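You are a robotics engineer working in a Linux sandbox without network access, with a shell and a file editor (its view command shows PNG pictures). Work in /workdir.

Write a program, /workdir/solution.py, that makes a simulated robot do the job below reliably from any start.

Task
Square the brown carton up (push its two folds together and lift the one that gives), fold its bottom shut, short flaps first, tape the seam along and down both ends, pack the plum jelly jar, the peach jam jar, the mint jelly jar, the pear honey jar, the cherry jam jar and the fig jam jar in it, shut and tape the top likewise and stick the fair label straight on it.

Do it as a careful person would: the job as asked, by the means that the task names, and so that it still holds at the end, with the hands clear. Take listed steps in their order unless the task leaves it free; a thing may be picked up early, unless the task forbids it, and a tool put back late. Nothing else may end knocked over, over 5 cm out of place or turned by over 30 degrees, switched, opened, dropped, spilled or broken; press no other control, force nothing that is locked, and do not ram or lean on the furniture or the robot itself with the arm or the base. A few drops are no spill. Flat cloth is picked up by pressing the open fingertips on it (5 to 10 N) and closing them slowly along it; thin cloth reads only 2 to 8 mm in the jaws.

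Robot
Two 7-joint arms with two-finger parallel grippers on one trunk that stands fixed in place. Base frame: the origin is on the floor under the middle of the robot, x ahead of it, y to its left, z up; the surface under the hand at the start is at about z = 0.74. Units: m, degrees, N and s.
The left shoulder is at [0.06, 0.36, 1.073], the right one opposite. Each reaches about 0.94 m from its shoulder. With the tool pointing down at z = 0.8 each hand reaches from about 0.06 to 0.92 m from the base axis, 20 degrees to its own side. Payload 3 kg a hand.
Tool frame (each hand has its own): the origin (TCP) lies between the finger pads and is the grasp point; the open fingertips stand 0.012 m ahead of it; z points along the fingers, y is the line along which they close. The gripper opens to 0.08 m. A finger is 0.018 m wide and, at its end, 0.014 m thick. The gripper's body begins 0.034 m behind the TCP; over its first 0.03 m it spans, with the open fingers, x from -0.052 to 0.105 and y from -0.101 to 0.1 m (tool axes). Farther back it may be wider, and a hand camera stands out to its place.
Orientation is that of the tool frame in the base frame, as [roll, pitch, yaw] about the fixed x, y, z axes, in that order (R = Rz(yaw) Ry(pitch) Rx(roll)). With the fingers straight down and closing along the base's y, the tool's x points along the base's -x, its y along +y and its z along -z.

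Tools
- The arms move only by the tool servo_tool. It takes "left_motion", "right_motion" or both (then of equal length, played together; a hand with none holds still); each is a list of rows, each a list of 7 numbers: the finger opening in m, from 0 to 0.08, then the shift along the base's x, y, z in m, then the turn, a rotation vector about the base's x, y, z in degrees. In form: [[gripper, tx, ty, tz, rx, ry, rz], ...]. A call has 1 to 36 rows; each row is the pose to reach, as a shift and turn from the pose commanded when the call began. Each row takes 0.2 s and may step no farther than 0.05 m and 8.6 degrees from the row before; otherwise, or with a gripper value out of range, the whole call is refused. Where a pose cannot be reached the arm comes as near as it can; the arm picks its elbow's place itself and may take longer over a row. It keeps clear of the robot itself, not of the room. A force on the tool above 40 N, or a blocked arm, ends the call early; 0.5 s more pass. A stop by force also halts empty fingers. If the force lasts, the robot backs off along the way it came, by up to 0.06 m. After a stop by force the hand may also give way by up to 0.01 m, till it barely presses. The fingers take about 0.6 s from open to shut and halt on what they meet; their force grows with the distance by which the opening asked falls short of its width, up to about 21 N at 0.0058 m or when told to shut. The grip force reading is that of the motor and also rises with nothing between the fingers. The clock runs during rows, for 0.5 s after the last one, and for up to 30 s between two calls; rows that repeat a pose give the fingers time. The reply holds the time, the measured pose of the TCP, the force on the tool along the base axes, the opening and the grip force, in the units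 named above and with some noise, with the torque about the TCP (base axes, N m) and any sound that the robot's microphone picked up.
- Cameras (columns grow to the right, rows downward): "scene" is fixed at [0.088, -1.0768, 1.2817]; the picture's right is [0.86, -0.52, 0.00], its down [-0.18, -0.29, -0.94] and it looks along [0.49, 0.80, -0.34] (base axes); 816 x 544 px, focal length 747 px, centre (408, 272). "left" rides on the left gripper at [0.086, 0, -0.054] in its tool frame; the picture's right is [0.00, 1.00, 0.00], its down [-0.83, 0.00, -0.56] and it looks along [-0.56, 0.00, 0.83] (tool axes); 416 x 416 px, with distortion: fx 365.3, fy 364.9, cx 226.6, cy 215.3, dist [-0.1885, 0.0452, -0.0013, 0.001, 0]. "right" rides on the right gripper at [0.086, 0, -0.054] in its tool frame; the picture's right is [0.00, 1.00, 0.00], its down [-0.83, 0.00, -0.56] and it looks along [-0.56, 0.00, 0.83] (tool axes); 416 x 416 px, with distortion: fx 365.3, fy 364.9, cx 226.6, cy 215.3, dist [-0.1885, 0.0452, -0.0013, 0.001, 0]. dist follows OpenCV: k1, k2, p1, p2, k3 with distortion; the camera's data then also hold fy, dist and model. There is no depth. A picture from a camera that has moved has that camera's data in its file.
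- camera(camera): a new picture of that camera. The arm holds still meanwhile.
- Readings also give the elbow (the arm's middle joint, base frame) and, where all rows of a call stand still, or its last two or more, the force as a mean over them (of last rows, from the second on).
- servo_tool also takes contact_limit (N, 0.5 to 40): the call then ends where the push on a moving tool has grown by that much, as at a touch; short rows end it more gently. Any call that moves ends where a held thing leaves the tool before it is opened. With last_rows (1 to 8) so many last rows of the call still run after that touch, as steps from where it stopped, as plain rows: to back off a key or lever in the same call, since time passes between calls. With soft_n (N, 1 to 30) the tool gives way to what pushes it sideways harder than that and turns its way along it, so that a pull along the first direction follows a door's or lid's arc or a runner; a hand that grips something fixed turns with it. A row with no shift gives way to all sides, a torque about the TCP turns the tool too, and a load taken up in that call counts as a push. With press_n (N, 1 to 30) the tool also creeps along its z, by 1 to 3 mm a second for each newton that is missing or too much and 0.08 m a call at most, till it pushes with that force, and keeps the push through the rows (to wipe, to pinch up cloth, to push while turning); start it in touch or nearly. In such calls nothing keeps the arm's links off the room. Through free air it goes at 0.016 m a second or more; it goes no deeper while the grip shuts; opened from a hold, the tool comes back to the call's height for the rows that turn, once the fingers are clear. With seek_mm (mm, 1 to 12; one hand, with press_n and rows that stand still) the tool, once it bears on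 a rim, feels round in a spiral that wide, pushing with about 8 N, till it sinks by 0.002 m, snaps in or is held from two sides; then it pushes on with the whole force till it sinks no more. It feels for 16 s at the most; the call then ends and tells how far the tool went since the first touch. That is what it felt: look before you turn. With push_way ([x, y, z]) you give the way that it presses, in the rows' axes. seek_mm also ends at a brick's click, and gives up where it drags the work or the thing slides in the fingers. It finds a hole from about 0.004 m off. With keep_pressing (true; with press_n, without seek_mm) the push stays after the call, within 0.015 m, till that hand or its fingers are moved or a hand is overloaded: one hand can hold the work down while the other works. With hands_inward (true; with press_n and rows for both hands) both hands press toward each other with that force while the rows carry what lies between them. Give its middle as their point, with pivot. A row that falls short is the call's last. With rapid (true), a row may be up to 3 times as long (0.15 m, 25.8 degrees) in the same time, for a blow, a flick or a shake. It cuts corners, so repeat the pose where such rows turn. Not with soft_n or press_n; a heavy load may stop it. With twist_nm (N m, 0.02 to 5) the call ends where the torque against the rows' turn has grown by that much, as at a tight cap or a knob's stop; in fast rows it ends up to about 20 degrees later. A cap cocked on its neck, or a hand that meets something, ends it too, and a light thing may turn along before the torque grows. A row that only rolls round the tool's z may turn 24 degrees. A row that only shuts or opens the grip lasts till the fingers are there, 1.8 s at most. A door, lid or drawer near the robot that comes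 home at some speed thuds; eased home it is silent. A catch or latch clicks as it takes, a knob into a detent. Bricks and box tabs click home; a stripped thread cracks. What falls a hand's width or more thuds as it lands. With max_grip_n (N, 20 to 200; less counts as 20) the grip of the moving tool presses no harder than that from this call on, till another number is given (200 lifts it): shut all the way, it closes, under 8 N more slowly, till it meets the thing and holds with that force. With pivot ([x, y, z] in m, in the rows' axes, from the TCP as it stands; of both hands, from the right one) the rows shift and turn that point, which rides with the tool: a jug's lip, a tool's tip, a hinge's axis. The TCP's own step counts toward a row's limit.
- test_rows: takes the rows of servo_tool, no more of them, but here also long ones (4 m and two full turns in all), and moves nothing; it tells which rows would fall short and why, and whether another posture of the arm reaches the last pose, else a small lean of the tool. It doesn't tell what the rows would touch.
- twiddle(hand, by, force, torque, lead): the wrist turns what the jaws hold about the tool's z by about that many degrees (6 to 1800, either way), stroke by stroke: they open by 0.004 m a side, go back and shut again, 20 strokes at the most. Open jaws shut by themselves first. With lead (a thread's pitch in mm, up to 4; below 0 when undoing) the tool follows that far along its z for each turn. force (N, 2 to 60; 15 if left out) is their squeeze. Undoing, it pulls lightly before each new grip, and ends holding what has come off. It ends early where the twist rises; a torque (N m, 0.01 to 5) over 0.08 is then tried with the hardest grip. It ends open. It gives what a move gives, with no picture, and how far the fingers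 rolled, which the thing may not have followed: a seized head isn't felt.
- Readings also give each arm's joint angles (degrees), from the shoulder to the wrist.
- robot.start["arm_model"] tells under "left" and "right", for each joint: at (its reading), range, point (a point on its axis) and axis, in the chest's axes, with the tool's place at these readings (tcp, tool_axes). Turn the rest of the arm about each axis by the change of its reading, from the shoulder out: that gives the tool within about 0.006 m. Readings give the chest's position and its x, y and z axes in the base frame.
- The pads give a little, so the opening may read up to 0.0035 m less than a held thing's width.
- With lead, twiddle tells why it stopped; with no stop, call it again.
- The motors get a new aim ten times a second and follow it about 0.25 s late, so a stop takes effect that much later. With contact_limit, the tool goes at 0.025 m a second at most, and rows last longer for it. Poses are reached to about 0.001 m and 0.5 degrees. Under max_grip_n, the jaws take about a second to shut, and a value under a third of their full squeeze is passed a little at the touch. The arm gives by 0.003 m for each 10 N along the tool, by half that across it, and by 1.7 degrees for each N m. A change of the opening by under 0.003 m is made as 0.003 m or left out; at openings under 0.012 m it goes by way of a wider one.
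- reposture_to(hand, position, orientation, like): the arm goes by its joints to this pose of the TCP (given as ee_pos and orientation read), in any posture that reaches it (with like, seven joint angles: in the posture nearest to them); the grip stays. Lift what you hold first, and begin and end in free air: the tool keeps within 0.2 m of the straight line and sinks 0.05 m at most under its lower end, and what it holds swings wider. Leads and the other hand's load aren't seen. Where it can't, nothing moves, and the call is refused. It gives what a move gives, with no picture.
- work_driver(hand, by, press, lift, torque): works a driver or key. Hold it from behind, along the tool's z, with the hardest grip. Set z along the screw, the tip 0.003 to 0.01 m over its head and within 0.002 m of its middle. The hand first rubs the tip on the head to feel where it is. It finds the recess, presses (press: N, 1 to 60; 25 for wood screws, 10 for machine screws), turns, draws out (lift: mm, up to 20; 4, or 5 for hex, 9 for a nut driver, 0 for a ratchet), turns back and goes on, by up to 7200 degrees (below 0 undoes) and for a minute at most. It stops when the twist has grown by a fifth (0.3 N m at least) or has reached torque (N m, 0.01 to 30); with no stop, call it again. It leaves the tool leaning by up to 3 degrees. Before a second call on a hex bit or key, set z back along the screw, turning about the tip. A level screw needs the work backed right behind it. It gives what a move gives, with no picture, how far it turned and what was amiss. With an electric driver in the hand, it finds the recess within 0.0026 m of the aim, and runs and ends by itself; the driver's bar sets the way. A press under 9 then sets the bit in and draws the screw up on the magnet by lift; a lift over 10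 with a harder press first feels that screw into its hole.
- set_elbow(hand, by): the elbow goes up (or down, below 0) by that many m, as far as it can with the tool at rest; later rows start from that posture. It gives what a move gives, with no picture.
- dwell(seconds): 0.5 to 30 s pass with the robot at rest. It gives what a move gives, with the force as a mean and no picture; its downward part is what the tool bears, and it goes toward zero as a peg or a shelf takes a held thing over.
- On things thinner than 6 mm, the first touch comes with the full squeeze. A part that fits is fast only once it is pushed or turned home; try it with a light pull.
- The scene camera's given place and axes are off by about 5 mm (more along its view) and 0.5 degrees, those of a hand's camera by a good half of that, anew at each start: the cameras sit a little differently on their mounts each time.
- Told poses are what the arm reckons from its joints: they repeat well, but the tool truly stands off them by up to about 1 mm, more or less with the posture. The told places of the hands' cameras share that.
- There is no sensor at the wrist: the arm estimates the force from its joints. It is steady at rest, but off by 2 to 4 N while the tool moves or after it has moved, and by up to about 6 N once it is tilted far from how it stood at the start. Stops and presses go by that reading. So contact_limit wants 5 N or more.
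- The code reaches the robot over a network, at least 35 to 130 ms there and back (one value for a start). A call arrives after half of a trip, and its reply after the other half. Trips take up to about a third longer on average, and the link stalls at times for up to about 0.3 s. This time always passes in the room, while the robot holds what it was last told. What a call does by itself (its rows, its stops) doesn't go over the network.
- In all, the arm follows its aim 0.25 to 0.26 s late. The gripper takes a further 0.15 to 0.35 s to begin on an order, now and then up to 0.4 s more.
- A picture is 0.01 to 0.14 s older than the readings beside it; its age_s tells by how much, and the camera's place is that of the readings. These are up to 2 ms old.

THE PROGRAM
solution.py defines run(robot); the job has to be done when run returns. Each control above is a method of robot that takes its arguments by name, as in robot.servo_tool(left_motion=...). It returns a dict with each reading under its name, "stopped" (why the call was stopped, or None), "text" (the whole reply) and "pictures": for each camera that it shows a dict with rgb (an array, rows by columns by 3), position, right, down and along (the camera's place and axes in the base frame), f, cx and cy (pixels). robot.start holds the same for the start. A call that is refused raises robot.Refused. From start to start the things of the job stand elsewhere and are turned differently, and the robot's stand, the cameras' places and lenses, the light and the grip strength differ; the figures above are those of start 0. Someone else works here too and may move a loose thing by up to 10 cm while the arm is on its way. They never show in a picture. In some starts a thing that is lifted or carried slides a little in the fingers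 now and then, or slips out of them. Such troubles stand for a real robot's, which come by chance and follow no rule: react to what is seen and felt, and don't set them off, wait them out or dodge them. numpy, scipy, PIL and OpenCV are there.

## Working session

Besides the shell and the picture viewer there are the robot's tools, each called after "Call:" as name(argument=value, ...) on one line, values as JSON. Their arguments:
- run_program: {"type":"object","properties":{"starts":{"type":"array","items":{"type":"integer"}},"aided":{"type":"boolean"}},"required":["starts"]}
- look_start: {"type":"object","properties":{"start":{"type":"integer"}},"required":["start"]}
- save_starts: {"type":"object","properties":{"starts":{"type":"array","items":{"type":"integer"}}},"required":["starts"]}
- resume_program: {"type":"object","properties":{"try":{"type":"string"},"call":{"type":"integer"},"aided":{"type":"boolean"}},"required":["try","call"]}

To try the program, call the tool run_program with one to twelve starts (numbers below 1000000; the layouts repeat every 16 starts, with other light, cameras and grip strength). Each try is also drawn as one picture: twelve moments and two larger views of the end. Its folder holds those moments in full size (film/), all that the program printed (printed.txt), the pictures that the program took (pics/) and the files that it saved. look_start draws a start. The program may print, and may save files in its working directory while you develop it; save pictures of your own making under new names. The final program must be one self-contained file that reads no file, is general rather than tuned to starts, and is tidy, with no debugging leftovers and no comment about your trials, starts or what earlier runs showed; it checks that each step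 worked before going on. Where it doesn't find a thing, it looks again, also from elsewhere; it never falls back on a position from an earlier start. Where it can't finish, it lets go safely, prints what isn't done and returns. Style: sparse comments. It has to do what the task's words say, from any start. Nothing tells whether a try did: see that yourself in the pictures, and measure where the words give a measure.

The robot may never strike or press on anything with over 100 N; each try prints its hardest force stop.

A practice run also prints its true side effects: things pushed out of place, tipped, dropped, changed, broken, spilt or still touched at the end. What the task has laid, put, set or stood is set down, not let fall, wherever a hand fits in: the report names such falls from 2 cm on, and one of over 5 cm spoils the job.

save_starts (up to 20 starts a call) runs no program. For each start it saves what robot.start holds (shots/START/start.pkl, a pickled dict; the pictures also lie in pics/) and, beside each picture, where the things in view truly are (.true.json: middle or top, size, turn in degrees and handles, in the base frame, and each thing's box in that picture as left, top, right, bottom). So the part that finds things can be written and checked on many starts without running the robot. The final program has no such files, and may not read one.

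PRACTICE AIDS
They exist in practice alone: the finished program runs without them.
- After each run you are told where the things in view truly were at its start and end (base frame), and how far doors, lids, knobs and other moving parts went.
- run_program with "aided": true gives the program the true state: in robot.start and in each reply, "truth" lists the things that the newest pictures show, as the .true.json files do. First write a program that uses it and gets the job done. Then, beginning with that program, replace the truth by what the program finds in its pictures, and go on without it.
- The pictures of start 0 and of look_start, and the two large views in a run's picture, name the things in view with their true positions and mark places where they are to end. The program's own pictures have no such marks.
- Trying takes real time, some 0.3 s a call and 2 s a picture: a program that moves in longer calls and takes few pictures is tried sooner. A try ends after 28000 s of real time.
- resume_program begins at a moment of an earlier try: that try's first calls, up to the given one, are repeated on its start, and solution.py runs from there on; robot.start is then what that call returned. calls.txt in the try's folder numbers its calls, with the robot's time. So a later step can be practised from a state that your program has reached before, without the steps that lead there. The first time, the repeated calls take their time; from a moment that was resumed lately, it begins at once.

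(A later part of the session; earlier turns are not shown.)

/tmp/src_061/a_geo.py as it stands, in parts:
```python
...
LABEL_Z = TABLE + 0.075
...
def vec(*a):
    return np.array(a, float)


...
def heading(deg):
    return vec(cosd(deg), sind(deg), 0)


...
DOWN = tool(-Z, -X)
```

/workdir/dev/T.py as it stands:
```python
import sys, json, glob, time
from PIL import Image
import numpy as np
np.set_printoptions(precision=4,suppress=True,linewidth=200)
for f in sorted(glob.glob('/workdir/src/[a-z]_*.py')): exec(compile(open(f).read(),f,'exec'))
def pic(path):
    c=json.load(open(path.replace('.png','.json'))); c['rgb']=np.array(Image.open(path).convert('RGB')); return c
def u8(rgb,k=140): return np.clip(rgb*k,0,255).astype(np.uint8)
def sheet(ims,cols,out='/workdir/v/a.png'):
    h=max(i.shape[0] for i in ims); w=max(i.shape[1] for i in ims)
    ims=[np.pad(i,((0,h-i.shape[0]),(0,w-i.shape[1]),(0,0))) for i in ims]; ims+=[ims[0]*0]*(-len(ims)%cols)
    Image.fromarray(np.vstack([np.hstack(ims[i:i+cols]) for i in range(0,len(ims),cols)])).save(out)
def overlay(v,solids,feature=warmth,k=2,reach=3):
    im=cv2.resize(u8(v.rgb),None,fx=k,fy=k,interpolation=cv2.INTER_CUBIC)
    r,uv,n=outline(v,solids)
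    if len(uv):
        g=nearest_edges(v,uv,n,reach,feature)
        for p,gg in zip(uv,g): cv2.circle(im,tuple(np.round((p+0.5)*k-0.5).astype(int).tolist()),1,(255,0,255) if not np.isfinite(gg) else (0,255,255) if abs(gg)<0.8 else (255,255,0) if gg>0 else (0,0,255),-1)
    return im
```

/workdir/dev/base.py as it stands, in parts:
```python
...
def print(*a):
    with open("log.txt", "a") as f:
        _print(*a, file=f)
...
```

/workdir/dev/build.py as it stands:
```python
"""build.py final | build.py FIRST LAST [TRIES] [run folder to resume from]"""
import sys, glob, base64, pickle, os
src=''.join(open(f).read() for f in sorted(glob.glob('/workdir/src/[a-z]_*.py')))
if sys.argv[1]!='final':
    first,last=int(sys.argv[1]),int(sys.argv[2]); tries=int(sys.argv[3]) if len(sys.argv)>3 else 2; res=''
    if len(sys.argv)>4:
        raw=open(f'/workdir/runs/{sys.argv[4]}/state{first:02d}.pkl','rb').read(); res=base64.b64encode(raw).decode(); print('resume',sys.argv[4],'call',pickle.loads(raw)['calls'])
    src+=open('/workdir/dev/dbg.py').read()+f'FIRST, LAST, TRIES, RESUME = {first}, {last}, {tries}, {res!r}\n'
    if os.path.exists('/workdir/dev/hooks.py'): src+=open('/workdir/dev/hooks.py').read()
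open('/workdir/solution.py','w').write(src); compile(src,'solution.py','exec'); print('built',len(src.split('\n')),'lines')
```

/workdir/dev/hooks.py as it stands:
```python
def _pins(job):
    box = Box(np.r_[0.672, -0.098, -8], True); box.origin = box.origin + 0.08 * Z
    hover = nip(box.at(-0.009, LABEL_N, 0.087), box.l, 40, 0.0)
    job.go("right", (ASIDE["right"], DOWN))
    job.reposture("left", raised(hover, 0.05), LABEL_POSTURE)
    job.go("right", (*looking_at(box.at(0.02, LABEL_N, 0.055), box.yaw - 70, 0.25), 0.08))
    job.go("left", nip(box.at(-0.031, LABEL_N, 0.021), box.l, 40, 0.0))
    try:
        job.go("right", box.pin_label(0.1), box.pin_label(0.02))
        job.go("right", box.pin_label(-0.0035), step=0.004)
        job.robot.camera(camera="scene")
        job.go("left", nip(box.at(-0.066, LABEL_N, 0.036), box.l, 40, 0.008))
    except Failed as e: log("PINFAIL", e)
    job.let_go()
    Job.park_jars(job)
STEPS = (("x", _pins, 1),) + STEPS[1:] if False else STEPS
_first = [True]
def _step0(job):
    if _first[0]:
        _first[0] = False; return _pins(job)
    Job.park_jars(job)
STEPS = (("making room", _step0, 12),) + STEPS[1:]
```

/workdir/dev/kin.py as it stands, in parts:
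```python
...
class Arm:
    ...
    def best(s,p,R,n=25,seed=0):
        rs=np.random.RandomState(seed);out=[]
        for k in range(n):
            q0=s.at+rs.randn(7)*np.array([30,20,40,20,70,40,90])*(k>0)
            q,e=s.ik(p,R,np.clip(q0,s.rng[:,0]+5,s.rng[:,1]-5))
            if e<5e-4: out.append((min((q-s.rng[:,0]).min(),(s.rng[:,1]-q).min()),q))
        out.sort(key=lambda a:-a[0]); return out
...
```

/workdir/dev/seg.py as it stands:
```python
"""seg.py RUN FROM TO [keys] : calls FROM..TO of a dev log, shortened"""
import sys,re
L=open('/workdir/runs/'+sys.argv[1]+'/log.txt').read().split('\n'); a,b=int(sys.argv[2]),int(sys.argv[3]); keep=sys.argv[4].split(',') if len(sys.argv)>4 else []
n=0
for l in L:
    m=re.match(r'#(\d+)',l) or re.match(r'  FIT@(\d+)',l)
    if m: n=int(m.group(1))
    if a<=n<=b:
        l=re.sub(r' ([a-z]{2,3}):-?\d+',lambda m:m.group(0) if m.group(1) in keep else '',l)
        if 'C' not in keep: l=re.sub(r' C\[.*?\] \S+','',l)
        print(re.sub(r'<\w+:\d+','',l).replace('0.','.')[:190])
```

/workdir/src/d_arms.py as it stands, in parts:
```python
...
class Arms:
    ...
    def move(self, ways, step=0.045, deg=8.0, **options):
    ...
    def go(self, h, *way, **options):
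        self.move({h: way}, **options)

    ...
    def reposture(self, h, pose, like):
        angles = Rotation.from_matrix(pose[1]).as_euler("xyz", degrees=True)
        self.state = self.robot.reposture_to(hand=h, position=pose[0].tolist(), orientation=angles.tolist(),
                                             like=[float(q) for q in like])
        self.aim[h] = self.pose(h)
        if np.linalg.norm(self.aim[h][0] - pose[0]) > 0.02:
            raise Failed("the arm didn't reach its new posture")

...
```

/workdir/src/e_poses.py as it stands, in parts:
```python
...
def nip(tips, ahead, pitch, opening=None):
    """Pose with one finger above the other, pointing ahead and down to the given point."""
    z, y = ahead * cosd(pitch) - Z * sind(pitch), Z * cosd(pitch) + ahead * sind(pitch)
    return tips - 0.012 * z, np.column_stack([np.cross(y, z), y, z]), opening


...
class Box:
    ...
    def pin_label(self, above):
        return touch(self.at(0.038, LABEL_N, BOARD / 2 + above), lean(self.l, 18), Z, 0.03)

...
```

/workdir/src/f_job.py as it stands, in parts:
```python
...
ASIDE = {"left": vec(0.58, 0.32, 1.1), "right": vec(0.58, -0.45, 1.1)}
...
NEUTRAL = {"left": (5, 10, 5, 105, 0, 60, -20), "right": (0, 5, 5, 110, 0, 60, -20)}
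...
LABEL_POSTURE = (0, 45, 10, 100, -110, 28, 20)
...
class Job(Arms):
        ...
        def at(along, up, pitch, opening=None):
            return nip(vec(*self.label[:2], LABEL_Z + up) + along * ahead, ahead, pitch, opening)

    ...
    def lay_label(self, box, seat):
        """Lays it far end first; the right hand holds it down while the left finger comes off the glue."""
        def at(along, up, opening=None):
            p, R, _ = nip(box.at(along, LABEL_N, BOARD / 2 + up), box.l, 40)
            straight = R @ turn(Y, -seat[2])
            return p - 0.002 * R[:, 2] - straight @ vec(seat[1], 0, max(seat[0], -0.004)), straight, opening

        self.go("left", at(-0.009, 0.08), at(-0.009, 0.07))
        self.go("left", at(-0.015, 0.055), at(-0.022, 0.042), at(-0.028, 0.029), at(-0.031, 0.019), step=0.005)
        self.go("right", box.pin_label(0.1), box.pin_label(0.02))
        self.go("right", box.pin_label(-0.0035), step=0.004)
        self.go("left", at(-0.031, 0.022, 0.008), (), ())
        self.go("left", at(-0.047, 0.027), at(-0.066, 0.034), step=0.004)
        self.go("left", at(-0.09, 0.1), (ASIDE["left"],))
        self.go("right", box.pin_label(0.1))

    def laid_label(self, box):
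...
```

```bash
cd /workdir; python dev/seg.py 062_start21 0 10; python dev/seg.py 062_start21 128 165 C | cut -c1-200; python dev/seg.py 062_start21 30 44
```

```text
=== STEP 0 making room, after call 0, real 0 s
#1 1s _pins:1382 | r [.58,-.45,1.1] F[0,1,-1] o.0801 m54/4 
#2 4s reposture:545 | l [.659,-.062,1.057] F[-1,2,-2] o.0801 m64/6 q[6,24,33,104,-82,31,0] 
#3 8s _pins:1384 | r [.708,-.12,1.121] F[2,1,0] o.0801 m50/4 
#4 9s _pins:1385 | l [.636,-.058,.942] F[-1,1,-2] o.0000 m62/5 
#5 12s _pins:1387 | r [.718,-.07,.949] F[-1,1,-1] o.0299 m31/4 
#6 14s _pins:1388 | r [.718,-.07,.926] F[0,1,0] o.0299 m33/4 
#8 15s _pins:1390 | l [.602,-.053,.956] F[0,1,-1] o.0079 m60/4 
#9 17s let_go:755 | r [.733,-.072,.972] F[-1,1,-2] o.0449 m17/4 
#10 18s let_go:756 | r [.733,-.072,1.012] F[0,1,-1] o.0449 m0/4 q[16,64,18,26,-7,107,-147] 
    TEXT right hand out of reach, approached as far as the arm can: row 2 (row 2: the arm is stretched; short by .033 m and .0 degrees)
#128 176s calibrate:880 | l [.579,.321,1.1] F[-1,-2,0] o.0801 m53/4 | r [.58,-.45,1.1] F[0,2,0] o.0799 m54/4 
  MOUNT 18 [ 2.   1.8 -1.6] [.2  .04 .06] .61
  MOUNT 18 [ 1.1 -.1  1.2] [ .04 -.03  .08] .44
#129 178s wait:541 | l [.579,.321,1.1] F[0,-2,0] o.0801 m53/4 | r [.58,-.45,1.1] F[1,2,-1] o.0799 m54/4 
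=== STEP 2 squaring the carton, after call 129, real 246 s
#130 180s overlook:803 | l [.594,.052,1.123] F[0,-1,1] o.0801 m51/3 | r [.595,-.25,1.123] F[-1,0,0] o.0799 m60/4 
  FIT@132 [ .68   -.0837] [-64.4   1.8] share [.85] sd [.3 .3] [.1 .2] err [ .  -.7] dyaw -.4  C[.68,-.083,.742] -64.0/0
#133 183s slide_flat:926 | l [.654,-.028,.781] F[0,-1,-1] o.0801 m24/3 | r [.767,-.263,.785] F[0,1,0] o.0799 m45/2  C[.68,-.083,.742] -64.0/0
#134 185s slide_flat:927 | l [.653,-.029,.765] F[-1,-1,0] o.0801 m23/3 | r [.767,-.264,.769] F[-1,2,0] o.0799 m44/2  C[.68,-.083,.742] -64.0/0
#135 186s slide_flat:928 | l [.654,-.029,.761] F[-4,2,9] o.0801 m23/3 | r [.767,-.264,.765] F[-1,2,5] o.0801 m43/2  C[.68,-.083,.742] -64.0/0
#136 189s slide_flat:929 | l [.7,.01,.761] F[-1,-4,7] o.0801 m21/3 | r [.701,-.25,.765] F[2,-2,5] o.0794 m53/2  C[.701,-.052,.742] -88.0/0
#137 190s slide_flat:930 | l [.698,.011,.86] F[0,-2,0] o.0801 m25/3 | r [.7,-.25,.865] F[1,2,1] o.0799 m65/2  C[.701,-.051,.742] -89.0/0
#138 192s overlook:803 | l [.594,.052,1.132] F[0,-3,-1] o.0801 m52/3 | r [.594,-.25,1.133] F[-1,2,-1] o.0799 m61/4  C[.701,-.051,.742] -89.0/0
  FIT@140 [ .7009 -.0508] [-88.6   1.8] share [.88] sd [.2 .3] [.1 .2] err [-.1  .2] dyaw .4  C[.701,-.051,.742] -89.0/0
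#141 197s open_folds:938 | l [.697,.075,.854] F[0,-2,0] o.0400 m36/2 | r [.708,-.321,.856] F[0,1,1] o.0398 m40/7  C[.701,-.051,.742] -89.0/0
#142 199s open_folds:939 | l [.697,.071,.754] F[0,-2,0] o.0400 m27/2 | r [.708,-.316,.756] F[-2,1,0] o.0398 m41/7  C[.701,-.051,.742] -89.0/0
#143 200s open_folds:940 | l [.698,.065,.753] F[0,5,2] o.0400 m26/2 | r [.708,-.311,.756] F[-2,-6,1] o.0398 m41/7  C[.701,-.05,.742] -89.0/0
#144 208s open_folds:942 | l [.7,.07,.755] F[-1,12,16] o.0400 m24/3 | r [.706,-.238,.879] F[1,-3,2] o.0398 m31/7  C[.702,-.049,.746] -89.0/2
#145 209s open_folds:942 | l [.7,.07,.755] F[-4,13,18] o.0405 m24/3 | r [.705,-.234,.881] F[0,-3,2] o.0398 m31/7  C[.702,-.049,.746] -89.0/3
#146 212s wait:541 | l [.7,.07,.755] F[-4,14,18] o.0405 m24/3 | r [.705,-.234,.881] F[0,-2,2] o.0398 m31/7  C[.702,-.049,.746] -89.0/3
#147 214s open_folds:945 | r [.707,-.311,.803] F[-2,2,-1] o.0398 m40/7  C[.702,-.05,.746] -89.0/2
#148 215s open_folds:947 | l [.697,.098,.951] F[0,0,0] o.0400 m43/7 | r [.708,-.328,.953] F[1,0,-1] o.0398 m38/7  C[.702,-.049,.742] -89.0/0
#149 220s overlook:803 | l [.596,.051,1.133] F[-1,-2,0] o.0801 m44/3 | r [.597,-.25,1.133] F[0,2,0] o.0799 m62/4  C[.702,-.049,.742] -89.0/0
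  FIT@151 [ .7026 -.0492] [-88.6  22.4] share [.93, .93, .93] sd [.3 .2] [.1 .2] err [ .6 -.2] dyaw .4  C[.702,-.049,.742] -89.0/0
#152 225s overbend:954 | l [.529,.068,.96] F[0,0,0] o.0700 m37/4 | r [.709,-.312,.984] F[-1,2,1] o.0398 m35/7  C[.702,-.049,.742] -89.0/0
#153 227s overbend:955 | l [.584,-.081,.762] F[-1,2,-2] o.0700 m14/2 | r [.709,-.311,.783] F[-1,2,0] o.0398 m40/7  C[.702,-.049,.742] -89.0/0
#154 228s overbend:956 | l [.585,-.082,.757] F[1,2,11] o.0700 m13/2  C[.702,-.049,.742] -89.0/0
#155 233s overbend:957 | r [.703,-.075,.848] F[-1,0,2] o.0400 m16/7  C[.702,-.048,.742] -88.0/0
#156 246s wait:541 | l [.585,-.082,.757] F[1,2,12] o.0700 m13/2 | r [.703,-.075,.848] F[-1,1,1] o.0398 m16/7  C[.702,-.048,.742] -88.0/0
#157 251s overbend:959 | r [.708,-.241,.986] F[0,2,-1] o.0398 m29/7  C[.702,-.048,.742] -88.0/0
#158 252s overbend:960 | l [.525,-.082,.798] F[0,2,-2] o.0700 m20/2  C[.702,-.048,.742] -88.0/0
#159 254s overbend:961 | l [.529,.067,.96] F[1,-1,-2] o.0700 m37/4  C[.702,-.048,.742] -88.0/0
#160 259s overlook:803 | l [.597,.052,1.133] F[1,-1,0] o.0801 m46/3 | r [.599,-.249,1.133] F[-1,2,0] o.0799 m62/4  C[.702,-.048,.742] -88.0/0
  FIT@162 [ .7019 -.0486] [-88.3  92.1] share [.93, .56] sd [.2 .3] [.1 .2] err [-.1 -.6] dyaw -.3  C[.702,-.048,.742] -88.0/0
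#163 261s wait:541 | l [.597,.052,1.133] F[1,-1,0] o.0801 m46/3 | r [.599,-.249,1.132] F[-1,2,0] o.0799 m62/4  C[.702,-.048,.742] -88.0/0
=== STEP 3 standing it bottom up, after call 163, real 381 s

#30 46s lower:524 | l [.76,.52,.799] F[0,-2,-2] o.0519 m48/2 
#31 48s put_down:768 | l [.76,.52,.799] F[0,-2,0] o.0739 m48/2 
#32 49s put_down:770 | l [.76,.52,.823] F[0,0,0] o.0739 m51/2 
#33 50s put_down:771 | l [.759,.52,.899] F[0,0,0] o.0739 m58/2 
#34 53s take_jar:842 | l [.695,.15,.866] F[-1,-1,1] o.0739 m62/2 
!!! TROUBLE in making room: a jar isn't where it was
#36 54s let_go:755 | r [.6,-.349,1.21] F[1,1,-1] o.0799 m71/4 
#37 55s let_go:756 | r [.6,-.349,1.21] F[1,0,-1] o.0799 m71/4 
#38 56s let_go:755 | l [.695,.15,.915] F[1,-1,-1] o.0799 m66/2 
#39 58s let_go:756 | l [.695,.151,1.081] F[-2,-2,0] o.0799 m63/4 
#40 60s reposture:545 | l [.58,.319,1.1] F[0,-1,0] o.0799 m53/4 q[-10,-6,14,121,2,65,3]  
#41 61s reposture:545 | r [.58,-.45,1.1] F[0,4,0] o.0799 m54/4 q[-4,-5,-6,120,0,65,-10] 
#42 63s scan:778 | l [.6,.252,1.16] F[0,-2,0] o.0799 m66/4 
#44 65s scan:778 | r [.6,-.349,1.16] F[0,2,-1] o.0799 m63/4 
```

```bash
cd /workdir; rm dev/hooks.py; cat > /tmp/t3.py <<'E'
exec(open('/workdir/dev/T.py').read())
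sys.path.insert(0,'/workdir/dev'); import kin
A=kin.ARM['left']
def mg(q): 
    m=np.minimum(q-A.rng[:,0],A.rng[:,1]-q); m[3]=min(q[3]-25,m[3]); return m.min()
for L,(x,y,yaw) in enumerate([(0.89,0.277,24),(0.645,0.315,-17),(0.7,0.273,21),(0.878,0.289,-21),(0.778,0.27,0),(0.64,0.3,-30),(0.64,0.3,0)]):
    ah=heading(yaw)
    for along,up,pitch in ((-0.08,0.07,40),(-0.032,0,40),(-0.04,0.14,45)):
        p,R,_=nip(vec(x,y,LABEL_Z+up)+along*ah,ah,pitch)
        out=sorted(A.best(p,R,40),key=lambda o:-mg(o[1]))
        near=min(out,key=lambda o:np.linalg.norm(o[1]-LABEL_POSTURE))[1]
        print(x,yaw,up,'best',round(mg(out[0][1])),out[0][1].round().astype(int),'near',round(mg(near)),near.round().astype(int))
E
python /tmp/t3.py
```

```text
0.89 24 0.07 best 59 [  5  40   6  95 -91  28  22] near 58 [ -1  41  14  95 -95  31  21]
0.89 24 0 best 44 [  5  55   4  80 -92  25  21] near 44 [ -2  55  13  80 -98  30  20]
0.89 24 0.14 best 60 [  2  39   8  88 -68  28  -4] near 58 [ -9  41  22  88 -77  34  -2]
0.645 -17 0.07 best 13 [ -88   52   73  141 -151   19    3] near 4 [ -84   43   72  139 -160   15   19]
0.645 -17 0 best 10 [  8  23  -4 131 154  26 106] near 4 [ -72   59   62  130 -160   22    9]
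0.645 -17 0.14 best 38 [  98  -32 -106  134 -124    5   -6] near 13 [ -69   22   65  127 -151   -3   31]
0.7 21 0.07 best 45 [  61   24  -50  129 -111   14   59] near 42 [  -1   16   15  132 -113   32   47]
0.7 21 0 best 43 [  26   31  -15  119 -121   23   62] near 42 [  -1   30   13  122 -122   33   53]
0.7 21 0.14 best 46 [  1  11   8 128 -90  22  21] near 46 [ -1  11  11 128 -90  22  22]
0.878 -21 0.07 best 36 [ -49   63   53   96 -108    7  -38] near 22 [ -28   51   28   83 -138  -11   12]
0.878 -21 0 best 30 [ -32   69   38   78 -102   -1  -38] near 19 [ -18   64   16   70 -108  -14  -13]
0.878 -21 0.14 best 44 [-42  52  50  96 -64  11 -70] near 37 [-49  62  62  94 -81  20 -64]
0.778 0 0.07 best 29 [ -51   42   58  121 -135   30   20] near 22 [ -19   27   25  116 -142   16   46]
0.778 0 0 best 23 [ -44   57   53  109 -141   33   17] near 20 [ -19   43   25  104 -144   19   43]
0.778 0 0.14 best 57 [ -49   38   58  115 -106   24   -4] near 37 [-12  24  14 112 -98   4   5]
0.64 -30 0.07 best 32 [  87  -67 -110  139 -130   15  -42] near 8 [ -83   51   68  133 -156    3   -1]
0.64 -30 0 best 11 [-11  24  13 131 135  26 108] near 4 [ -71   62   60  124 -160    9   -2]
0.64 -30 0.14 best 25 [ 105  -30 -117  132 -111   -8  -30] near 4 [-24  14   9 137 -81 -29 -48]
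0.64 0 0.07 best 21 [ -86   56   80  150 -143   46   11] near 4 [ -32    8   37  142 -160   21   70]
0.64 0 0 best 12 [ -69   58   65  138 -152   44   19] near 4 [ -29   27   33  133 -160   29   62]
0.64 0 0.14 best 37 [ -67   11   67  135 -127    8   30] near 24 [ -15    5   16  132 -140    2   50]
```

```bash
cd /workdir; python - <<'E'
def sub(f, a, b):
    s=open(f).read(); assert s.count(a)==1,(f,a[:50],s.count(a)); open(f,'w').write(s.replace(a,b))
sub('src/f_job.py','''        self.go("left", at(-0.09, 0.1), (ASIDE["left"],))
        self.go("right", box.pin_label(0.1))
''','''        self.move({"left": [at(-0.09, 0.1), at(-0.09, 0.16)], "right": [box.pin_label(0.06), (ASIDE["right"], DOWN)]})
        self.reposture("left", (ASIDE["left"], DOWN), NEUTRAL["left"])
''')
E
python dev/dry.py 3 | tail -2 | cut -c1-200; python dev/build.py 0 12 12
```

```text
12 sticking the label on t=747 {'left': (53, 4, 527, [-5, -6, 9, 121, 1, 65, 4]), 'right': (26, 4, 510, [16, 54, 9, 51, 2, 90, -150])}
calls 345
built 1379 lines
```

Call:
run_program(starts=[16,17,18,19,20,22,24,25], aided=true)

```text
start 16: the program ran to its end; ended at 993 s after 540 calls; force stops 0; side effects: none; picture: runs/063_start16/film.png
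truly, at the start (base frame, m): brown carton middle [0.719, 0.002, 0.742], turned -93.0 degrees; plum jelly jar middle [0.672, 0.185, 0.772], turned -42.0 degrees; brown carton inside top [0.679, 0.004, 0.816], turned -93.0 degrees; peach jam jar middle [0.769, 0.168, 0.772], turned -33.0 degrees; mint jelly jar middle [0.875, 0.124, 0.772], turned -79.0 degrees; pear honey jar middle [0.666, -0.368, 0.772], turned -82.0 degrees; cherry jam jar middle [0.765, -0.308, 0.772], turned -82.0 degrees; fig jam jar middle [0.758, -0.384, 0.772], turned -98.0 degrees; fair label middle [0.89, 0.277, 0.815], turned -66.0 degrees; brown carton left bottom flap middle [0.642, 0.038, 0.748], turned to 0.0 degrees (shut 90.0, open 0.0); brown carton front bottom flap middle [0.636, 0.006, 0.742], turned to 0.0 degrees (shut 90.0, open 0.0); brown carton back bottom flap middle [0.63, -0.139, 0.751], turned to 0.0 degrees (shut 90.0, open 0.0); brown carton right bottom flap middle [0.632, -0.172, 0.744], turned to -0.0 degrees (shut 90.0, open 0.0); brown carton left wall middle [0.72, 0.035, 0.748], turned to 2.0 degrees (shut 90.0, open 0.0); brown carton back wall middle [0.712, -0.143, 0.751], turned to 178.0 degrees (shut 90.0, open 0.0); brown carton right wall middle [0.71, -0.176, 0.744], turned to 2.0 degrees (shut 90.0, open 0.0)
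truly, at the end (base frame, m): brown carton middle [0.663, -0.171, 0.787], turned 172.0 degrees; fair label middle [0.677, -0.064, 0.835], turned -99.0 degrees; red tape gun middle [0.747, -0.455, 0.769], turned -2.0 degrees; brown carton front top flap middle [0.668, -0.135, 0.833], turned to 90.2 degrees (shut 90.0, open 0.0)
truly, parts that move: brown carton left bottom flap turns from 90 (shut) to 0 (open) degrees: 0 at the start, 0 to 155.1 on the way, 89.7 at the end; brown carton front bottom flap turns from 90 (shut) to 0 (open) degrees: 0 at the start, -1.4 to 90.5 on the way, 90.1 at the end; brown carton back bottom flap turns from 90 (shut) to 0 (open) degrees: 0 at the start, -6.2 to 90.5 on the way, 90 at the end; brown carton right bottom flap turns from 90 (shut) to 0 (open) degrees: -0 at the start, -0 to 151.1 on the way, 89.7 at the end; brown carton left wall turns from 90 (shut) to 0 (open) degrees: 2 at the start, 2 to 91.1 on the way, 88.7 at the end; brown carton back wall turns from 90 (shut) to 0 (open) degrees: 178 at the start, 45.3 to 178 on the way, 91.3 at the end; brown carton right wall turns from 90 (shut) to 0 (open) degrees: 2 at the start, 2 to 134.7 on the way, 88.7 at the end; brown carton right top flap turns from 90 (shut) to 0 (open) degrees: -0 at the start, -108.8 to 95.8 on the way, 89.9 at the end
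trouble 0: stopped in row 3 (right hand): the held thing left the tool; the commanded pose is now the measured 
trouble 9: stopped in row 1 (left hand): the force on the tool changed by as much as was asked; the commanded p
trouble 11: stopped in row 5 (right hand): the held thing left the tool; the commanded pose is now the measured

start 17: the program ran to its end; ended at 846 s after 460 calls; force stops 0; side effects: none; picture: runs/063_start17/film.png
truly, at the start (base frame, m): brown carton middle [0.713, -0.048, 0.742], turned -100.0 degrees; plum jelly jar middle [0.63, 0.162, 0.772], turned -56.0 degrees; brown carton inside top [0.674, -0.041, 0.816], turned -100.0 degrees; peach jam jar middle [0.731, 0.165, 0.772], turned -32.0 degrees; mint jelly jar middle [0.911, 0.106, 0.772], turned -48.0 degrees; pear honey jar middle [0.666, -0.329, 0.772], turned -147.0 degrees; cherry jam jar middle [0.75, -0.342, 0.772], turned -90.0 degrees; fig jam jar middle [0.853, -0.341, 0.772], turned -105.0 degrees; fair label middle [0.645, 0.315, 0.815], turned -107.0 degrees; brown carton back wall middle [0.688, -0.19, 0.751], turned to 178.0 degrees (shut 90.0, open 0.0); brown carton back bottom flap middle [0.606, -0.176, 0.751], turned to 0.0 degrees (shut 90.0, open 0.0); brown carton right bottom flap middle [0.605, -0.209, 0.744], turned to -0.0 degrees (shut 90.0, open 0.0); brown carton back top flap middle [0.769, -0.205, 0.751], turned to 0.0 degrees (shut 90.0, open 0.0); brown carton front bottom flap middle [0.631, -0.034, 0.742], turned to 0.0 degrees (shut 90.0, open 0.0); label feeder middle [0.677, 0.305, 0.777], turned -107.0 degrees; brown carton left wall middle [0.718, -0.016, 0.748], turned to 2.0 degrees (shut 90.0, open 0.0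)
truly, at the end (base frame, m): brown carton middle [0.663, -0.173, 0.787], turned 171.0 degrees; fair label middle [0.678, -0.067, 0.835], turned -99.0 degrees; label feeder middle [0.677, 0.305, 0.777], turned -107.0 degrees; brown carton front top flap middle [0.669, -0.136, 0.833], turned to 90.2 degrees (shut 90.0, open 0.0); red tape gun middle [0.832, -0.499, 0.769], turned -14.0 degrees
truly, parts that move: brown carton back wall turns from 90 (shut) to 0 (open) degrees: 178 at the start, 45 to 178 on the way, 91.5 at the end; brown carton back bottom flap turns from 90 (shut) to 0 (open) degrees: 0 at the start, -6.5 to 90.6 on the way, 90 at the end; brown carton right bottom flap turns from 90 (shut) to 0 (open) degrees: -0 at the start, -0 to 153.4 on the way, 89.7 at the end; brown carton back top flap turns from 90 (shut) to 0 (open) degrees: 0 at the start, -114.2 to 90.3 on the way, 90.2 at the end; brown carton front bottom flap turns from 90 (shut) to 0 (open) degrees: 0 at the start, -1.5 to 90.5 on the way, 90.2 at the end; brown carton left wall turns from 90 (shut) to 0 (open) degrees: 2 at the start, 2 to 91.9 on the way, 88.5 at the end; brown carton front top flap turns from 90 (shut) to 0 (open) degrees: 0 at the start, -114.9 to 90.3 on the way, 90.2 at the end; brown carton left bottom flap turns from 90 (shut) to 0 (open) degrees: 0 at the start, 0 to 154.2 on the way, 89.7 at the end

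start 18: the program ran to its end; ended at 967 s after 530 calls; force stops 1, the hardest at 40 N; side effects: none; picture: runs/063_start18/film.png
truly, at the start (base frame, m): brown carton middle [0.685, -0.031, 0.742], turned -81.0 degrees; plum jelly jar middle [0.648, 0.153, 0.772], turned -34.0 degrees; brown carton inside top [0.646, -0.037, 0.816], turned -81.0 degrees; peach jam jar middle [0.764, 0.15, 0.772], turned -50.0 degrees; mint jelly jar middle [0.853, 0.153, 0.772], turned -96.0 degrees; pear honey jar middle [0.644, -0.349, 0.772], turned -134.0 degrees; cherry jam jar middle [0.747, -0.308, 0.772], turned -104.0 degrees; fig jam jar middle [0.859, -0.342, 0.772], turned -105.0 degrees; fair label middle [0.7, 0.273, 0.815], turned -69.0 degrees; brown carton back bottom flap middle [0.626, -0.187, 0.751], turned to 0.0 degrees (shut 90.0, open 0.0); label feeder middle [0.731, 0.285, 0.777], turned -69.0 degrees; brown carton right bottom flap middle [0.635, -0.218, 0.744], turned to -0.0 degrees (shut 90.0, open 0.0); brown carton back wall middle [0.708, -0.174, 0.751], turned to 178.0 degrees (shut 90.0, open 0.0); brown carton front bottom flap middle [0.604, -0.044, 0.742], turned to 0.0 degrees (shut 90.0, open 0.0); brown carton left bottom flap middle [0.603, -0.011, 0.748], turned to 0.0 degrees (shut 90.0, open 0.0); brown carton back top flap middle [0.79, -0.161, 0.751], turned to 0.0 degrees (shut 90.0, open 0.0)
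truly, at the end (base frame, m): brown carton middle [0.662, -0.17, 0.787], turned 173.0 degrees; fair label middle [0.699, 0.28, 0.815], turned -70.0 degrees; brown carton right top flap middle [0.603, -0.089, 0.829], turned to 89.9 degrees (shut 90.0, open 0.0); brown carton front top flap middle [0.667, -0.134, 0.833], turned to 90.3 degrees (shut 90.0, open 0.0); brown carton back top flap middle [0.678, -0.06, 0.833], turned to 90.3 degrees (shut 90.0, open 0.0); brown carton left top flap middle [0.742, -0.105, 0.829], turned to 89.9 degrees (shut 90.0, open 0.0); brown carton right wall middle [0.567, -0.083, 0.787], turned to 90.8 degrees (shut 90.0, open 0.0); brown carton back wall middle [0.683, -0.023, 0.787], turned to 89.2 degrees (shut 90.0, open 0.0); brown carton front bottom flap middle [0.667, -0.134, 0.742], turned to 90.0 degrees (shut 90.0, open 0.0); brown carton left wall middle [0.779, -0.11, 0.787], turned to 90.8 degrees (shut 90.0, open 0.0); label feeder middle [0.731, 0.292, 0.777], turned -70.0 degrees
truly, parts that move: brown carton back bottom flap turns from 90 (shut) to 0 (open) degrees: 0 at the start, -5.5 to 90.6 on the way, 90 at the end; brown carton right bottom flap turns from 90 (shut) to 0 (open) degrees: -0 at the start, -0 to 154.5 on the way, 89.7 at the end; brown carton back wall turns from 90 (shut) to 0 (open) degrees: 178 at the start, 45 to 178 on the way, 89.2 at the end; brown carton front bottom flap turns from 90 (shut) to 0 (open) degrees: 0 at the start, -1.5 to 90.5 on the way, 90 at the end; brown carton left bottom flap turns from 90 (shut) to 0 (open) degrees: 0 at the start, 0 to 155.1 on the way, 89.7 at the end; brown carton back top flap turns from 90 (shut) to 0 (open) degrees: 0 at the start, -115.8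 to 90.3 on the way, 90.3 at the end; brown carton left wall turns from 90 (shut) to 0 (open) degrees: 2 at the start, 2 to 91.9 on the way, 90.8 at the end; brown carton left top flap turns from 90 (shut) to 0 (open) degrees: 0 at the start, -104.9 to 97.3 on the way, 89.9 at the end
trouble 7: stopped in row 9 (left hand): the arm was blocked (hand on something outside); the commanded pose is
trouble 12: stopped in row 1 (left hand): the force on the tool passed its limit at 40 N (the readings are from 
trouble 12: it found no way there; nothing moved
trouble 12: it found no way there; nothing moved
trouble 12: it found no way there; nothing moved

start 19: the program ran to its end; ended at 930 s after 501 calls; force stops 1, the hardest at 40 N; side effects: none; picture: runs/063_start19/film.png
truly, at the start (base frame, m): brown carton middle [0.739, -0.021, 0.742], turned -103.0 degrees; plum jelly jar middle [0.649, 0.18, 0.772], turned -40.0 degrees; brown carton inside top [0.701, -0.012, 0.816], turned -103.0 degrees; peach jam jar middle [0.764, 0.143, 0.772], turned -53.0 degrees; mint jelly jar middle [0.873, 0.166, 0.772], turned -63.0 degrees; pear honey jar middle [0.631, -0.362, 0.772], turned -118.0 degrees; cherry jam jar middle [0.754, -0.315, 0.772], turned -97.0 degrees; fig jam jar middle [0.876, -0.304, 0.772], turned -99.0 degrees; fair label middle [0.773, 0.3, 0.815], turned -62.0 degrees; brown carton right bottom flap middle [0.622, -0.176, 0.744], turned to -0.0 degrees (shut 90.0, open 0.0); brown carton back bottom flap middle [0.626, -0.143, 0.751], turned to 0.0 degrees (shut 90.0, open 0.0); brown carton back wall middle [0.706, -0.162, 0.751], turned to 178.0 degrees (shut 90.0, open 0.0); brown carton back top flap middle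 [0.787, -0.181, 0.751], turned to 0.0 degrees (shut 90.0, open 0.0); brown carton front bottom flap middle [0.659, -0.002, 0.742], turned to 0.0 degrees (shut 90.0, open 0.0); brown carton left bottom flap middle [0.67, 0.028, 0.748], turned to 0.0 degrees (shut 90.0, open 0.0); brown carton left wall middle [0.747, 0.01, 0.748], turned to 2.0 degrees (shut 90.0, open 0.0)
truly, at the end (base frame, m): brown carton middle [0.666, -0.175, 0.787], turned 173.0 degrees; fair label middle [0.68, -0.067, 0.835], turned -97.0 degrees; label feeder middle [0.803, 0.315, 0.777], turned -62.0 degrees; brown carton front top flap middle [0.67, -0.138, 0.833], turned to 90.2 degrees (shut 90.0, open 0.0); red tape gun middle [0.823, -0.506, 0.769], turned -11.0 degrees; brown carton right top flap middle [0.606, -0.093, 0.829], turned to 89.9 degrees (shut 90.0, open 0.0)
truly, parts that move: brown carton right bottom flap turns from 90 (shut) to 0 (open) degrees: -0 at the start, -0.1 to 154.8 on the way, 89.7 at the end; brown carton back bottom flap turns from 90 (shut) to 0 (open) degrees: 0 at the start, -5.3 to 90.6 on the way, 90 at the end; brown carton back wall turns from 90 (shut) to 0 (open) degrees: 178 at the start, 45.3 to 178 on the way, 89.3 at the end; brown carton back top flap turns from 90 (shut) to 0 (open) degrees: 0 at the start, -115.3 to 90.4 on the way, 90.2 at the end; brown carton front bottom flap turns from 90 (shut) to 0 (open) degrees: 0 at the start, -1.9 to 90.5 on the way, 90.1 at the end; brown carton left bottom flap turns from 90 (shut) to 0 (open) degrees: 0 at the start, 0 to 152.9 on the way, 89.7 at the end; brown carton left wall turns from 90 (shut) to 0 (open) degrees: 2 at the start, 2 to 91.3 on the way, 90.7 at the end; brown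 carton left top flap turns from 90 (shut) to 0 (open) degrees: 0 at the start, -106 to 97.3 on the way, 89.9 at the end
trouble 0: the fingers missed a jar
trouble 2: stopped in row 28 (left hand): the force on the tool passed its limit at 40 N (the readings are from

start 20: the program ran to its end; ended at 510 s after 321 calls; force stops 3, the hardest at 40 N; side effects: fair carton back bottom is still touched; fair carton front bottom is still touched; picture: runs/063_start20/film.png
truly, at the start (base frame, m): brown carton middle [0.756, -0.048, 0.742], turned -83.0 degrees; plum jelly jar middle [0.643, 0.13, 0.772], turned -72.0 degrees; brown carton inside top [0.717, -0.053, 0.816], turned -83.0 degrees; peach jam jar middle [0.735, 0.136, 0.772], turned -49.0 degrees; mint jelly jar middle [0.846, 0.131, 0.772], turned -64.0 degrees; pear honey jar middle [0.632, -0.333, 0.772], turned -85.0 degrees; cherry jam jar middle [0.734, -0.339, 0.772], turned -129.0 degrees; fig jam jar middle [0.84, -0.372, 0.772], turned -98.0 degrees; fair label middle [0.774, 0.278, 0.815], turned -71.0 degrees; brown carton back bottom flap middle [0.692, -0.202, 0.751], turned to 0.0 degrees (shut 90.0, open 0.0); brown carton right bottom flap middle [0.7, -0.234, 0.744], turned to -0.0 degrees (shut 90.0, open 0.0); brown carton back wall middle [0.774, -0.191, 0.751], turned to 178.0 degrees (shut 90.0, open 0.0); brown carton right wall middle [0.778, -0.224, 0.744], turned to 2.0 degrees (shut 90.0, open 0.0); brown carton front bottom flap middle [0.674, -0.058, 0.742], turned to 0.0 degrees (shut 90.0, open 0.0); brown carton right top flap middle [0.856, -0.214, 0.744], turned to -0.0 degrees (shut 90.0, open 0.0); brown carton back top flap middle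 [0.856, -0.181, 0.751], turned to 0.0 degrees (shut 90.0, open 0.0)
truly, at the end (base frame, m): brown carton middle [0.682, -0.127, 0.859], turned 12.0 degrees; brown carton inside top [0.666, -0.054, 0.899], turned 12.0 degrees; mint jelly jar middle [0.594, 0.52, 0.772], turned -48.0 degrees; pear honey jar middle [0.743, -0.719, 0.772], turned -87.0 degrees; cherry jam jar middle [0.668, -0.72, 0.772], turned -131.0 degrees; fig jam jar middle [0.592, -0.72, 0.772], turned -97.0 degrees; fair label middle [0.774, 0.278, 0.815], turned -71.0 degrees; brown carton left bottom flap middle [0.602, -0.07, 0.898], turned to 93.9 degrees (shut 90.0, open 0.0); brown carton left wall middle [0.565, -0.076, 0.859], turned to 87.3 degrees (shut 90.0, open 0.0); brown carton front bottom flap middle [0.674, -0.091, 0.905], turned to 90.0 degrees (shut 90.0, open 0.0); brown carton back bottom flap middle [0.665, -0.016, 0.904], turned to 90.4 degrees (shut 90.0, open 0.0); brown carton back wall middle [0.657, 0.02, 0.859], turned to 92.7 degrees (shut 90.0, open 0.0); brown carton left top flap middle [0.565, -0.076, 0.78], turned to 0.1 degrees (shut 90.0, open 0.0); brown carton right bottom flap middle [0.738, -0.037, 0.898], turned to 93.9 degrees (shut 90.0, open 0.0); brown carton front top flap middle [0.682, -0.126, 0.776], turned to 1.3 degrees (shut 90.0, open 0.0); brown carton back top flap middle [0.657, 0.019, 0.776], turned to 1.3 degrees (shut 90.0, open 0.0)
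truly, parts that move: brown carton back bottom flap turns from 90 (shut) to 0 (open) degrees: 0 at the start, -6.1 to 90.4 on the way, 90.4 at the end; brown carton right bottom flap turns from 90 (shut) to 0 (open) degrees: -0 at the start, -0 to 155.5 on the way, 93.9 at the end; brown carton back wall turns from 90 (shut) to 0 (open) degrees: 178 at the start, 45 to 178 on the way, 92.7 at the end; brown carton right wall turns from 90 (shut) to 0 (open) degrees: 2 at the start, 2 to 135 on the way, 87.3 at the end; brown carton front bottom flap turns from 90 (shut) to 0 (open) degrees: 0 at the start, -1.5 to 90.4 on the way, 90 at the end; brown carton right top flap turns from 90 (shut) to 0 (open) degrees: -0 at the start, -0 to -0 on the way, -0 at the end; brown carton back top flap turns from 90 (shut) to 0 (open) degrees: 0 at the start, 0 to 1.4 on the way, 1.3 at the end; brown carton left bottom flap turns from 90 (shut) to 0 (open) degrees: 0 at the start, 0 to 155.6 on the way, 93.9 at the end
trouble 2: stopped in row 6 (left hand): the force on the tool passed its limit at 40 N (the readings are from 
trouble 2: stopped in row 6 (left hand): the force on the tool passed its limit at 40 N (the readings are from 
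trouble 2: stopped in row 1 (left hand): the force on the tool passed its limit at 40 N (the readings are from 
trouble 6: right hand out of reach, approached as far as the arm can: row 11 (row 11: the arm is stretched; sho
trouble 6: stopped in row 9 (left hand): the arm was blocked (hand on something outside); the commanded pose is
trouble 6: the tape gun isn't in sight
trouble 6: the tape gun isn't in sight
trouble 6: the tape gun isn't in sight

start 22: the program ran to its end; ended at 912 s after 484 calls; force stops 0; side effects: none; picture: runs/063_start22/film.png
truly, at the start (base frame, m): brown carton middle [0.735, -0.015, 0.742], turned -110.0 degrees; plum jelly jar middle [0.659, 0.165, 0.772], turned -35.0 degrees; brown carton inside top [0.698, -0.001, 0.816], turned -110.0 degrees; peach jam jar middle [0.758, 0.156, 0.772], turned -46.0 degrees; mint jelly jar middle [0.859, 0.127, 0.772], turned -89.0 degrees; pear honey jar middle [0.667, -0.365, 0.772], turned -140.0 degrees; cherry jam jar middle [0.748, -0.321, 0.772], turned -87.0 degrees; fig jam jar middle [0.861, -0.343, 0.772], turned -101.0 degrees; fair label middle [0.795, 0.289, 0.815], turned -72.0 degrees; brown carton right bottom flap middle [0.6, -0.154, 0.744], turned to -0.0 degrees (shut 90.0, open 0.0); brown carton back bottom flap middle [0.608, -0.122, 0.751], turned to 0.0 degrees (shut 90.0, open 0.0); brown carton right wall middle [0.674, -0.181, 0.744], turned to 2.0 degrees (shut 90.0, open 0.0); brown carton back wall middle [0.685, -0.151, 0.751], turned to 178.0 degrees (shut 90.0, open 0.0); label feeder middle [0.827, 0.3, 0.777], turned -72.0 degrees; brown carton left bottom flap middle [0.673, 0.043, 0.748], turned to 0.0 degrees (shut 90.0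, open 0.0); brown carton front bottom flap middle [0.658, 0.014, 0.742], turned to 0.0 degrees (shut 90.0, open 0.0)
truly, at the end (base frame, m): brown carton middle [0.661, -0.169, 0.787], turned 173.0 degrees; fair label middle [0.674, -0.062, 0.835], turned -97.0 degrees; label feeder middle [0.827, 0.3, 0.777], turned -72.0 degrees; brown carton front top flap middle [0.666, -0.133, 0.833], turned to 90.2 degrees (shut 90.0, open 0.0); red tape gun middle [0.823, -0.512, 0.769], turned -4.0 degrees
truly, parts that move: brown carton right bottom flap turns from 90 (shut) to 0 (open) degrees: -0 at the start, -0 to 154 on the way, 89.7 at the end; brown carton back bottom flap turns from 90 (shut) to 0 (open) degrees: 0 at the start, -5.9 to 90.6 on the way, 90 at the end; brown carton right wall turns from 90 (shut) to 0 (open) degrees: 2 at the start, 2 to 135 on the way, 90.7 at the end; brown carton back wall turns from 90 (shut) to 0 (open) degrees: 178 at the start, 45 to 178 on the way, 89.3 at the end; brown carton left bottom flap turns from 90 (shut) to 0 (open) degrees: 0 at the start, 0 to 156.1 on the way, 89.7 at the end; brown carton front bottom flap turns from 90 (shut) to 0 (open) degrees: 0 at the start, -1.4 to 90.5 on the way, 90.1 at the end; brown carton right top flap turns from 90 (shut) to 0 (open) degrees: -0 at the start, -110.4 to 96.6 on the way, 89.9 at the end; brown carton back top flap turns from 90 (shut) to 0 (open) degrees: 0 at the start, -113.9 to 90.3 on the way, 90.2 at the end
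trouble 0: stopped in row 1 (left hand): the held thing left the tool; the commanded pose is now the measured o

start 24: the program ran to its end; ended at 857 s after 466 calls; force stops 1, the hardest at 40 N; side effects: none; picture: runs/063_start24/film.png
truly, at the start (base frame, m): brown carton middle [0.712, -0.067, 0.742], turned -79.0 degrees; plum jelly jar middle [0.632, 0.163, 0.772], turned -55.0 degrees; brown carton inside top [0.673, -0.075, 0.816], turned -79.0 degrees; peach jam jar middle [0.744, 0.148, 0.772], turned -56.0 degrees; mint jelly jar middle [0.852, 0.136, 0.772], turned -85.0 degrees; pear honey jar middle [0.655, -0.356, 0.772], turned -138.0 degrees; cherry jam jar middle [0.755, -0.353, 0.772], turned -88.0 degrees; fig jam jar middle [0.898, -0.348, 0.772], turned -107.0 degrees; fair label middle [0.762, 0.269, 0.815], turned -70.0 degrees; brown carton right bottom flap middle [0.668, -0.256, 0.744], turned to -0.0 degrees (shut 90.0, open 0.0); brown carton back bottom flap middle [0.658, -0.225, 0.751], turned to 0.0 degrees (shut 90.0, open 0.0); label feeder middle [0.793, 0.28, 0.777], turned -70.0 degrees; brown carton right wall middle [0.745, -0.242, 0.744], turned to 2.0 degrees (shut 90.0, open 0.0); brown carton back wall middle [0.739, -0.209, 0.751], turned to 178.0 degrees (shut 90.0, open 0.0); red tape gun middle [0.749, -0.523, 0.769], turned -16.0 degrees; brown carton left bottom flap middle [0.628, -0.05, 0.748], turned to 0.0 degrees (shut 90.0, open 0.0)
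truly, at the end (base frame, m): brown carton middle [0.66, -0.171, 0.787], turned 173.0 degrees; fair label middle [0.675, -0.064, 0.835], turned -97.0 degrees; label feeder middle [0.793, 0.283, 0.777], turned -71.0 degrees; red tape gun middle [0.749, -0.524, 0.769], turned -16.0 degrees; brown carton front top flap middle [0.664, -0.134, 0.833], turned to 90.2 degrees (shut 90.0, open 0.0)
truly, parts that move: brown carton right bottom flap turns from 90 (shut) to 0 (open) degrees: -0 at the start, -0 to 155.4 on the way, 89.7 at the end; brown carton back bottom flap turns from 90 (shut) to 0 (open) degrees: 0 at the start, -5.7 to 90.6 on the way, 90 at the end; brown carton right wall turns from 90 (shut) to 0 (open) degrees: 2 at the start, 2 to 135 on the way, 90.7 at the end; brown carton back wall turns from 90 (shut) to 0 (open) degrees: 178 at the start, 45 to 178 on the way, 89.3 at the end; brown carton left bottom flap turns from 90 (shut) to 0 (open) degrees: 0 at the start, 0 to 155.3 on the way, 89.7 at the end; brown carton back top flap turns from 90 (shut) to 0 (open) degrees: 0 at the start, -114.5 to 90.3 on the way, 90.2 at the end; brown carton front bottom flap turns from 90 (shut) to 0 (open) degrees: 0 at the start, -1.3 to 90.5 on the way, 90.1 at the end; brown carton left wall turns from 90 (shut) to 0 (open) degrees: 2 at the start, 2 to 91.8 on the way, 90.7 at the end
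trouble 2: stopped in row 8 (left hand): the force on the tool passed its limit at 40 N (the readings are from

start 25: the program ran to its end; ended at 307 s after 266 calls; force stops 0; side effects: none; picture: runs/063_start25/film.png
truly, at the start (base frame, m): brown carton middle [0.75, -0.028, 0.742], turned -90.0 degrees; plum jelly jar middle [0.68, 0.143, 0.772], turned -65.0 degrees; brown carton inside top [0.71, -0.028, 0.816], turned -90.0 degrees; peach jam jar middle [0.766, 0.143, 0.772], turned -52.0 degrees; mint jelly jar middle [0.852, 0.143, 0.772], turned -74.0 degrees; pear honey jar middle [0.68, -0.343, 0.772], turned -120.0 degrees; cherry jam jar middle [0.766, -0.343, 0.772], turned -102.0 degrees; fig jam jar middle [0.852, -0.343, 0.772], turned -115.0 degrees; fair label middle [0.778, 0.27, 0.815], turned -90.0 degrees; label feeder middle [0.811, 0.27, 0.777], turned -90.0 degrees; brown carton right bottom flap middle [0.671, -0.205, 0.744], turned to -0.0 degrees (shut 90.0, open 0.0); brown carton back bottom flap middle [0.667, -0.173, 0.751], turned to 0.0 degrees (shut 90.0, open 0.0); brown carton left bottom flap middle [0.671, 0.005, 0.748], turned to 0.0 degrees (shut 90.0, open 0.0); brown carton left wall middle [0.75, 0.005, 0.748], turned to 2.0 degrees (shut 90.0, open 0.0); brown carton back wall middle [0.75, -0.173, 0.751], turned to 178.0 degrees (shut 90.0, open 0.0); brown carton front bottom flap middle [0.667, -0.028, 0.742], turned to 0.0 degrees (shut 90.0, open 0.0)
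truly, at the end (base frame, m): plum jelly jar middle [0.769, 0.52, 0.772], turned -46.0 degrees; brown carton inside top [0.71, -0.028, 0.816], turned -90.0 degrees; peach jam jar middle [0.688, 0.52, 0.772], turned -35.0 degrees; mint jelly jar middle [0.93, 0.087, 0.772], turned -70.0 degrees; pear honey jar middle [0.68, -0.343, 0.772], turned -120.0 degrees; cherry jam jar middle [0.766, -0.343, 0.772], turned -102.0 degrees; fig jam jar middle [0.852, -0.343, 0.772], turned -115.0 degrees; fair label middle [0.778, 0.27, 0.815], turned -90.0 degrees; brown carton left top flap middle [0.829, 0.005, 0.748], turned to 0.0 degrees (shut 90.0, open 0.0); brown carton front top flap middle [0.833, -0.028, 0.742], turned to 0.0 degrees (shut 90.0, open 0.0); brown carton left wall middle [0.75, 0.005, 0.748], turned to 2.0 degrees (shut 90.0, open 0.0); label feeder middle [0.811, 0.27, 0.777], turned -90.0 degrees; leaflet middle [1.119, -0.1, 0.873], turned -90.0 degrees; brown carton left bottom flap middle [0.671, 0.005, 0.748], turned to 0.0 degrees (shut 90.0, open 0.0); brown carton back top flap middle [0.833, -0.173, 0.751], turned to 0.0 degrees (shut 90.0, open 0.0); brown carton front bottom flap middle [0.667, -0.028, 0.742], turned to 0.0 degrees (shut 90.0, open 0.0)
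truly, parts that move: brown carton right bottom flap turns from 90 (shut) to 0 (open) degrees: -0 at the start, -0 to -0 on the way, -0 at the end; brown carton back bottom flap turns from 90 (shut) to 0 (open) degrees: 0 at the start, 0 to 0 on the way, 0 at the end; brown carton left bottom flap turns from 90 (shut) to 0 (open) degrees: 0 at the start, 0 to 0 on the way, 0 at the end; brown carton left wall turns from 90 (shut) to 0 (open) degrees: 2 at the start, 2 to 2 on the way, 2 at the end; brown carton back wall turns from 90 (shut) to 0 (open) degrees: 178 at the start, 178 to 178 on the way, 178 at the end; brown carton front bottom flap turns from 90 (shut) to 0 (open) degrees: 0 at the start, 0 to 0 on the way, 0 at the end; brown carton left top flap turns from 90 (shut) to 0 (open) degrees: 0 at the start, 0 to 0 on the way, 0 at the end; brown carton front top flap turns from 90 (shut) to 0 (open) degrees: 0 at the start, 0 to 0 on the way, 0 at the end
trouble 0: the fingers missed a jar
trouble 0: left hand out of reach, approached as far as the arm can: row 4 (row 4: the arm is stretched; short 
trouble 0: left hand out of reach, approached as far as the arm can: row 4 (row 4: the arm is stretched; short 
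trouble 0: left hand out of reach, approached as far as the arm can: row 4 (row 4: the arm is stretched; short 
trouble 0: left hand out of reach, approached as far as the arm can: row 4 (row 4: the arm is stretched; short 
trouble 0: left hand out of reach, approached as far as the arm can: row 4 (row 4: the arm is stretched; short 
trouble 0: left hand out of reach, approached as far as the arm can: row 4 (row 4: the arm is stretched; short 
trouble 0: left hand out of reach, approached as far as the arm can: row 4 (row 4: the arm is stretched; short 
trouble 0: left hand out of reach, approached as far as the arm can: row 4 (row 4: the arm is stretched; short 
trouble 0: left hand out of reach, approached as far as the arm can: row 4 (row 4: the arm is stretched; short 
trouble 0: left hand out of reach, approached as far as the arm can: row 4 (row 4: the arm is stretched; short 
trouble 0: left hand out of reach, approached as far as the arm can: row 4 (row 4: the arm is stretched; short
```

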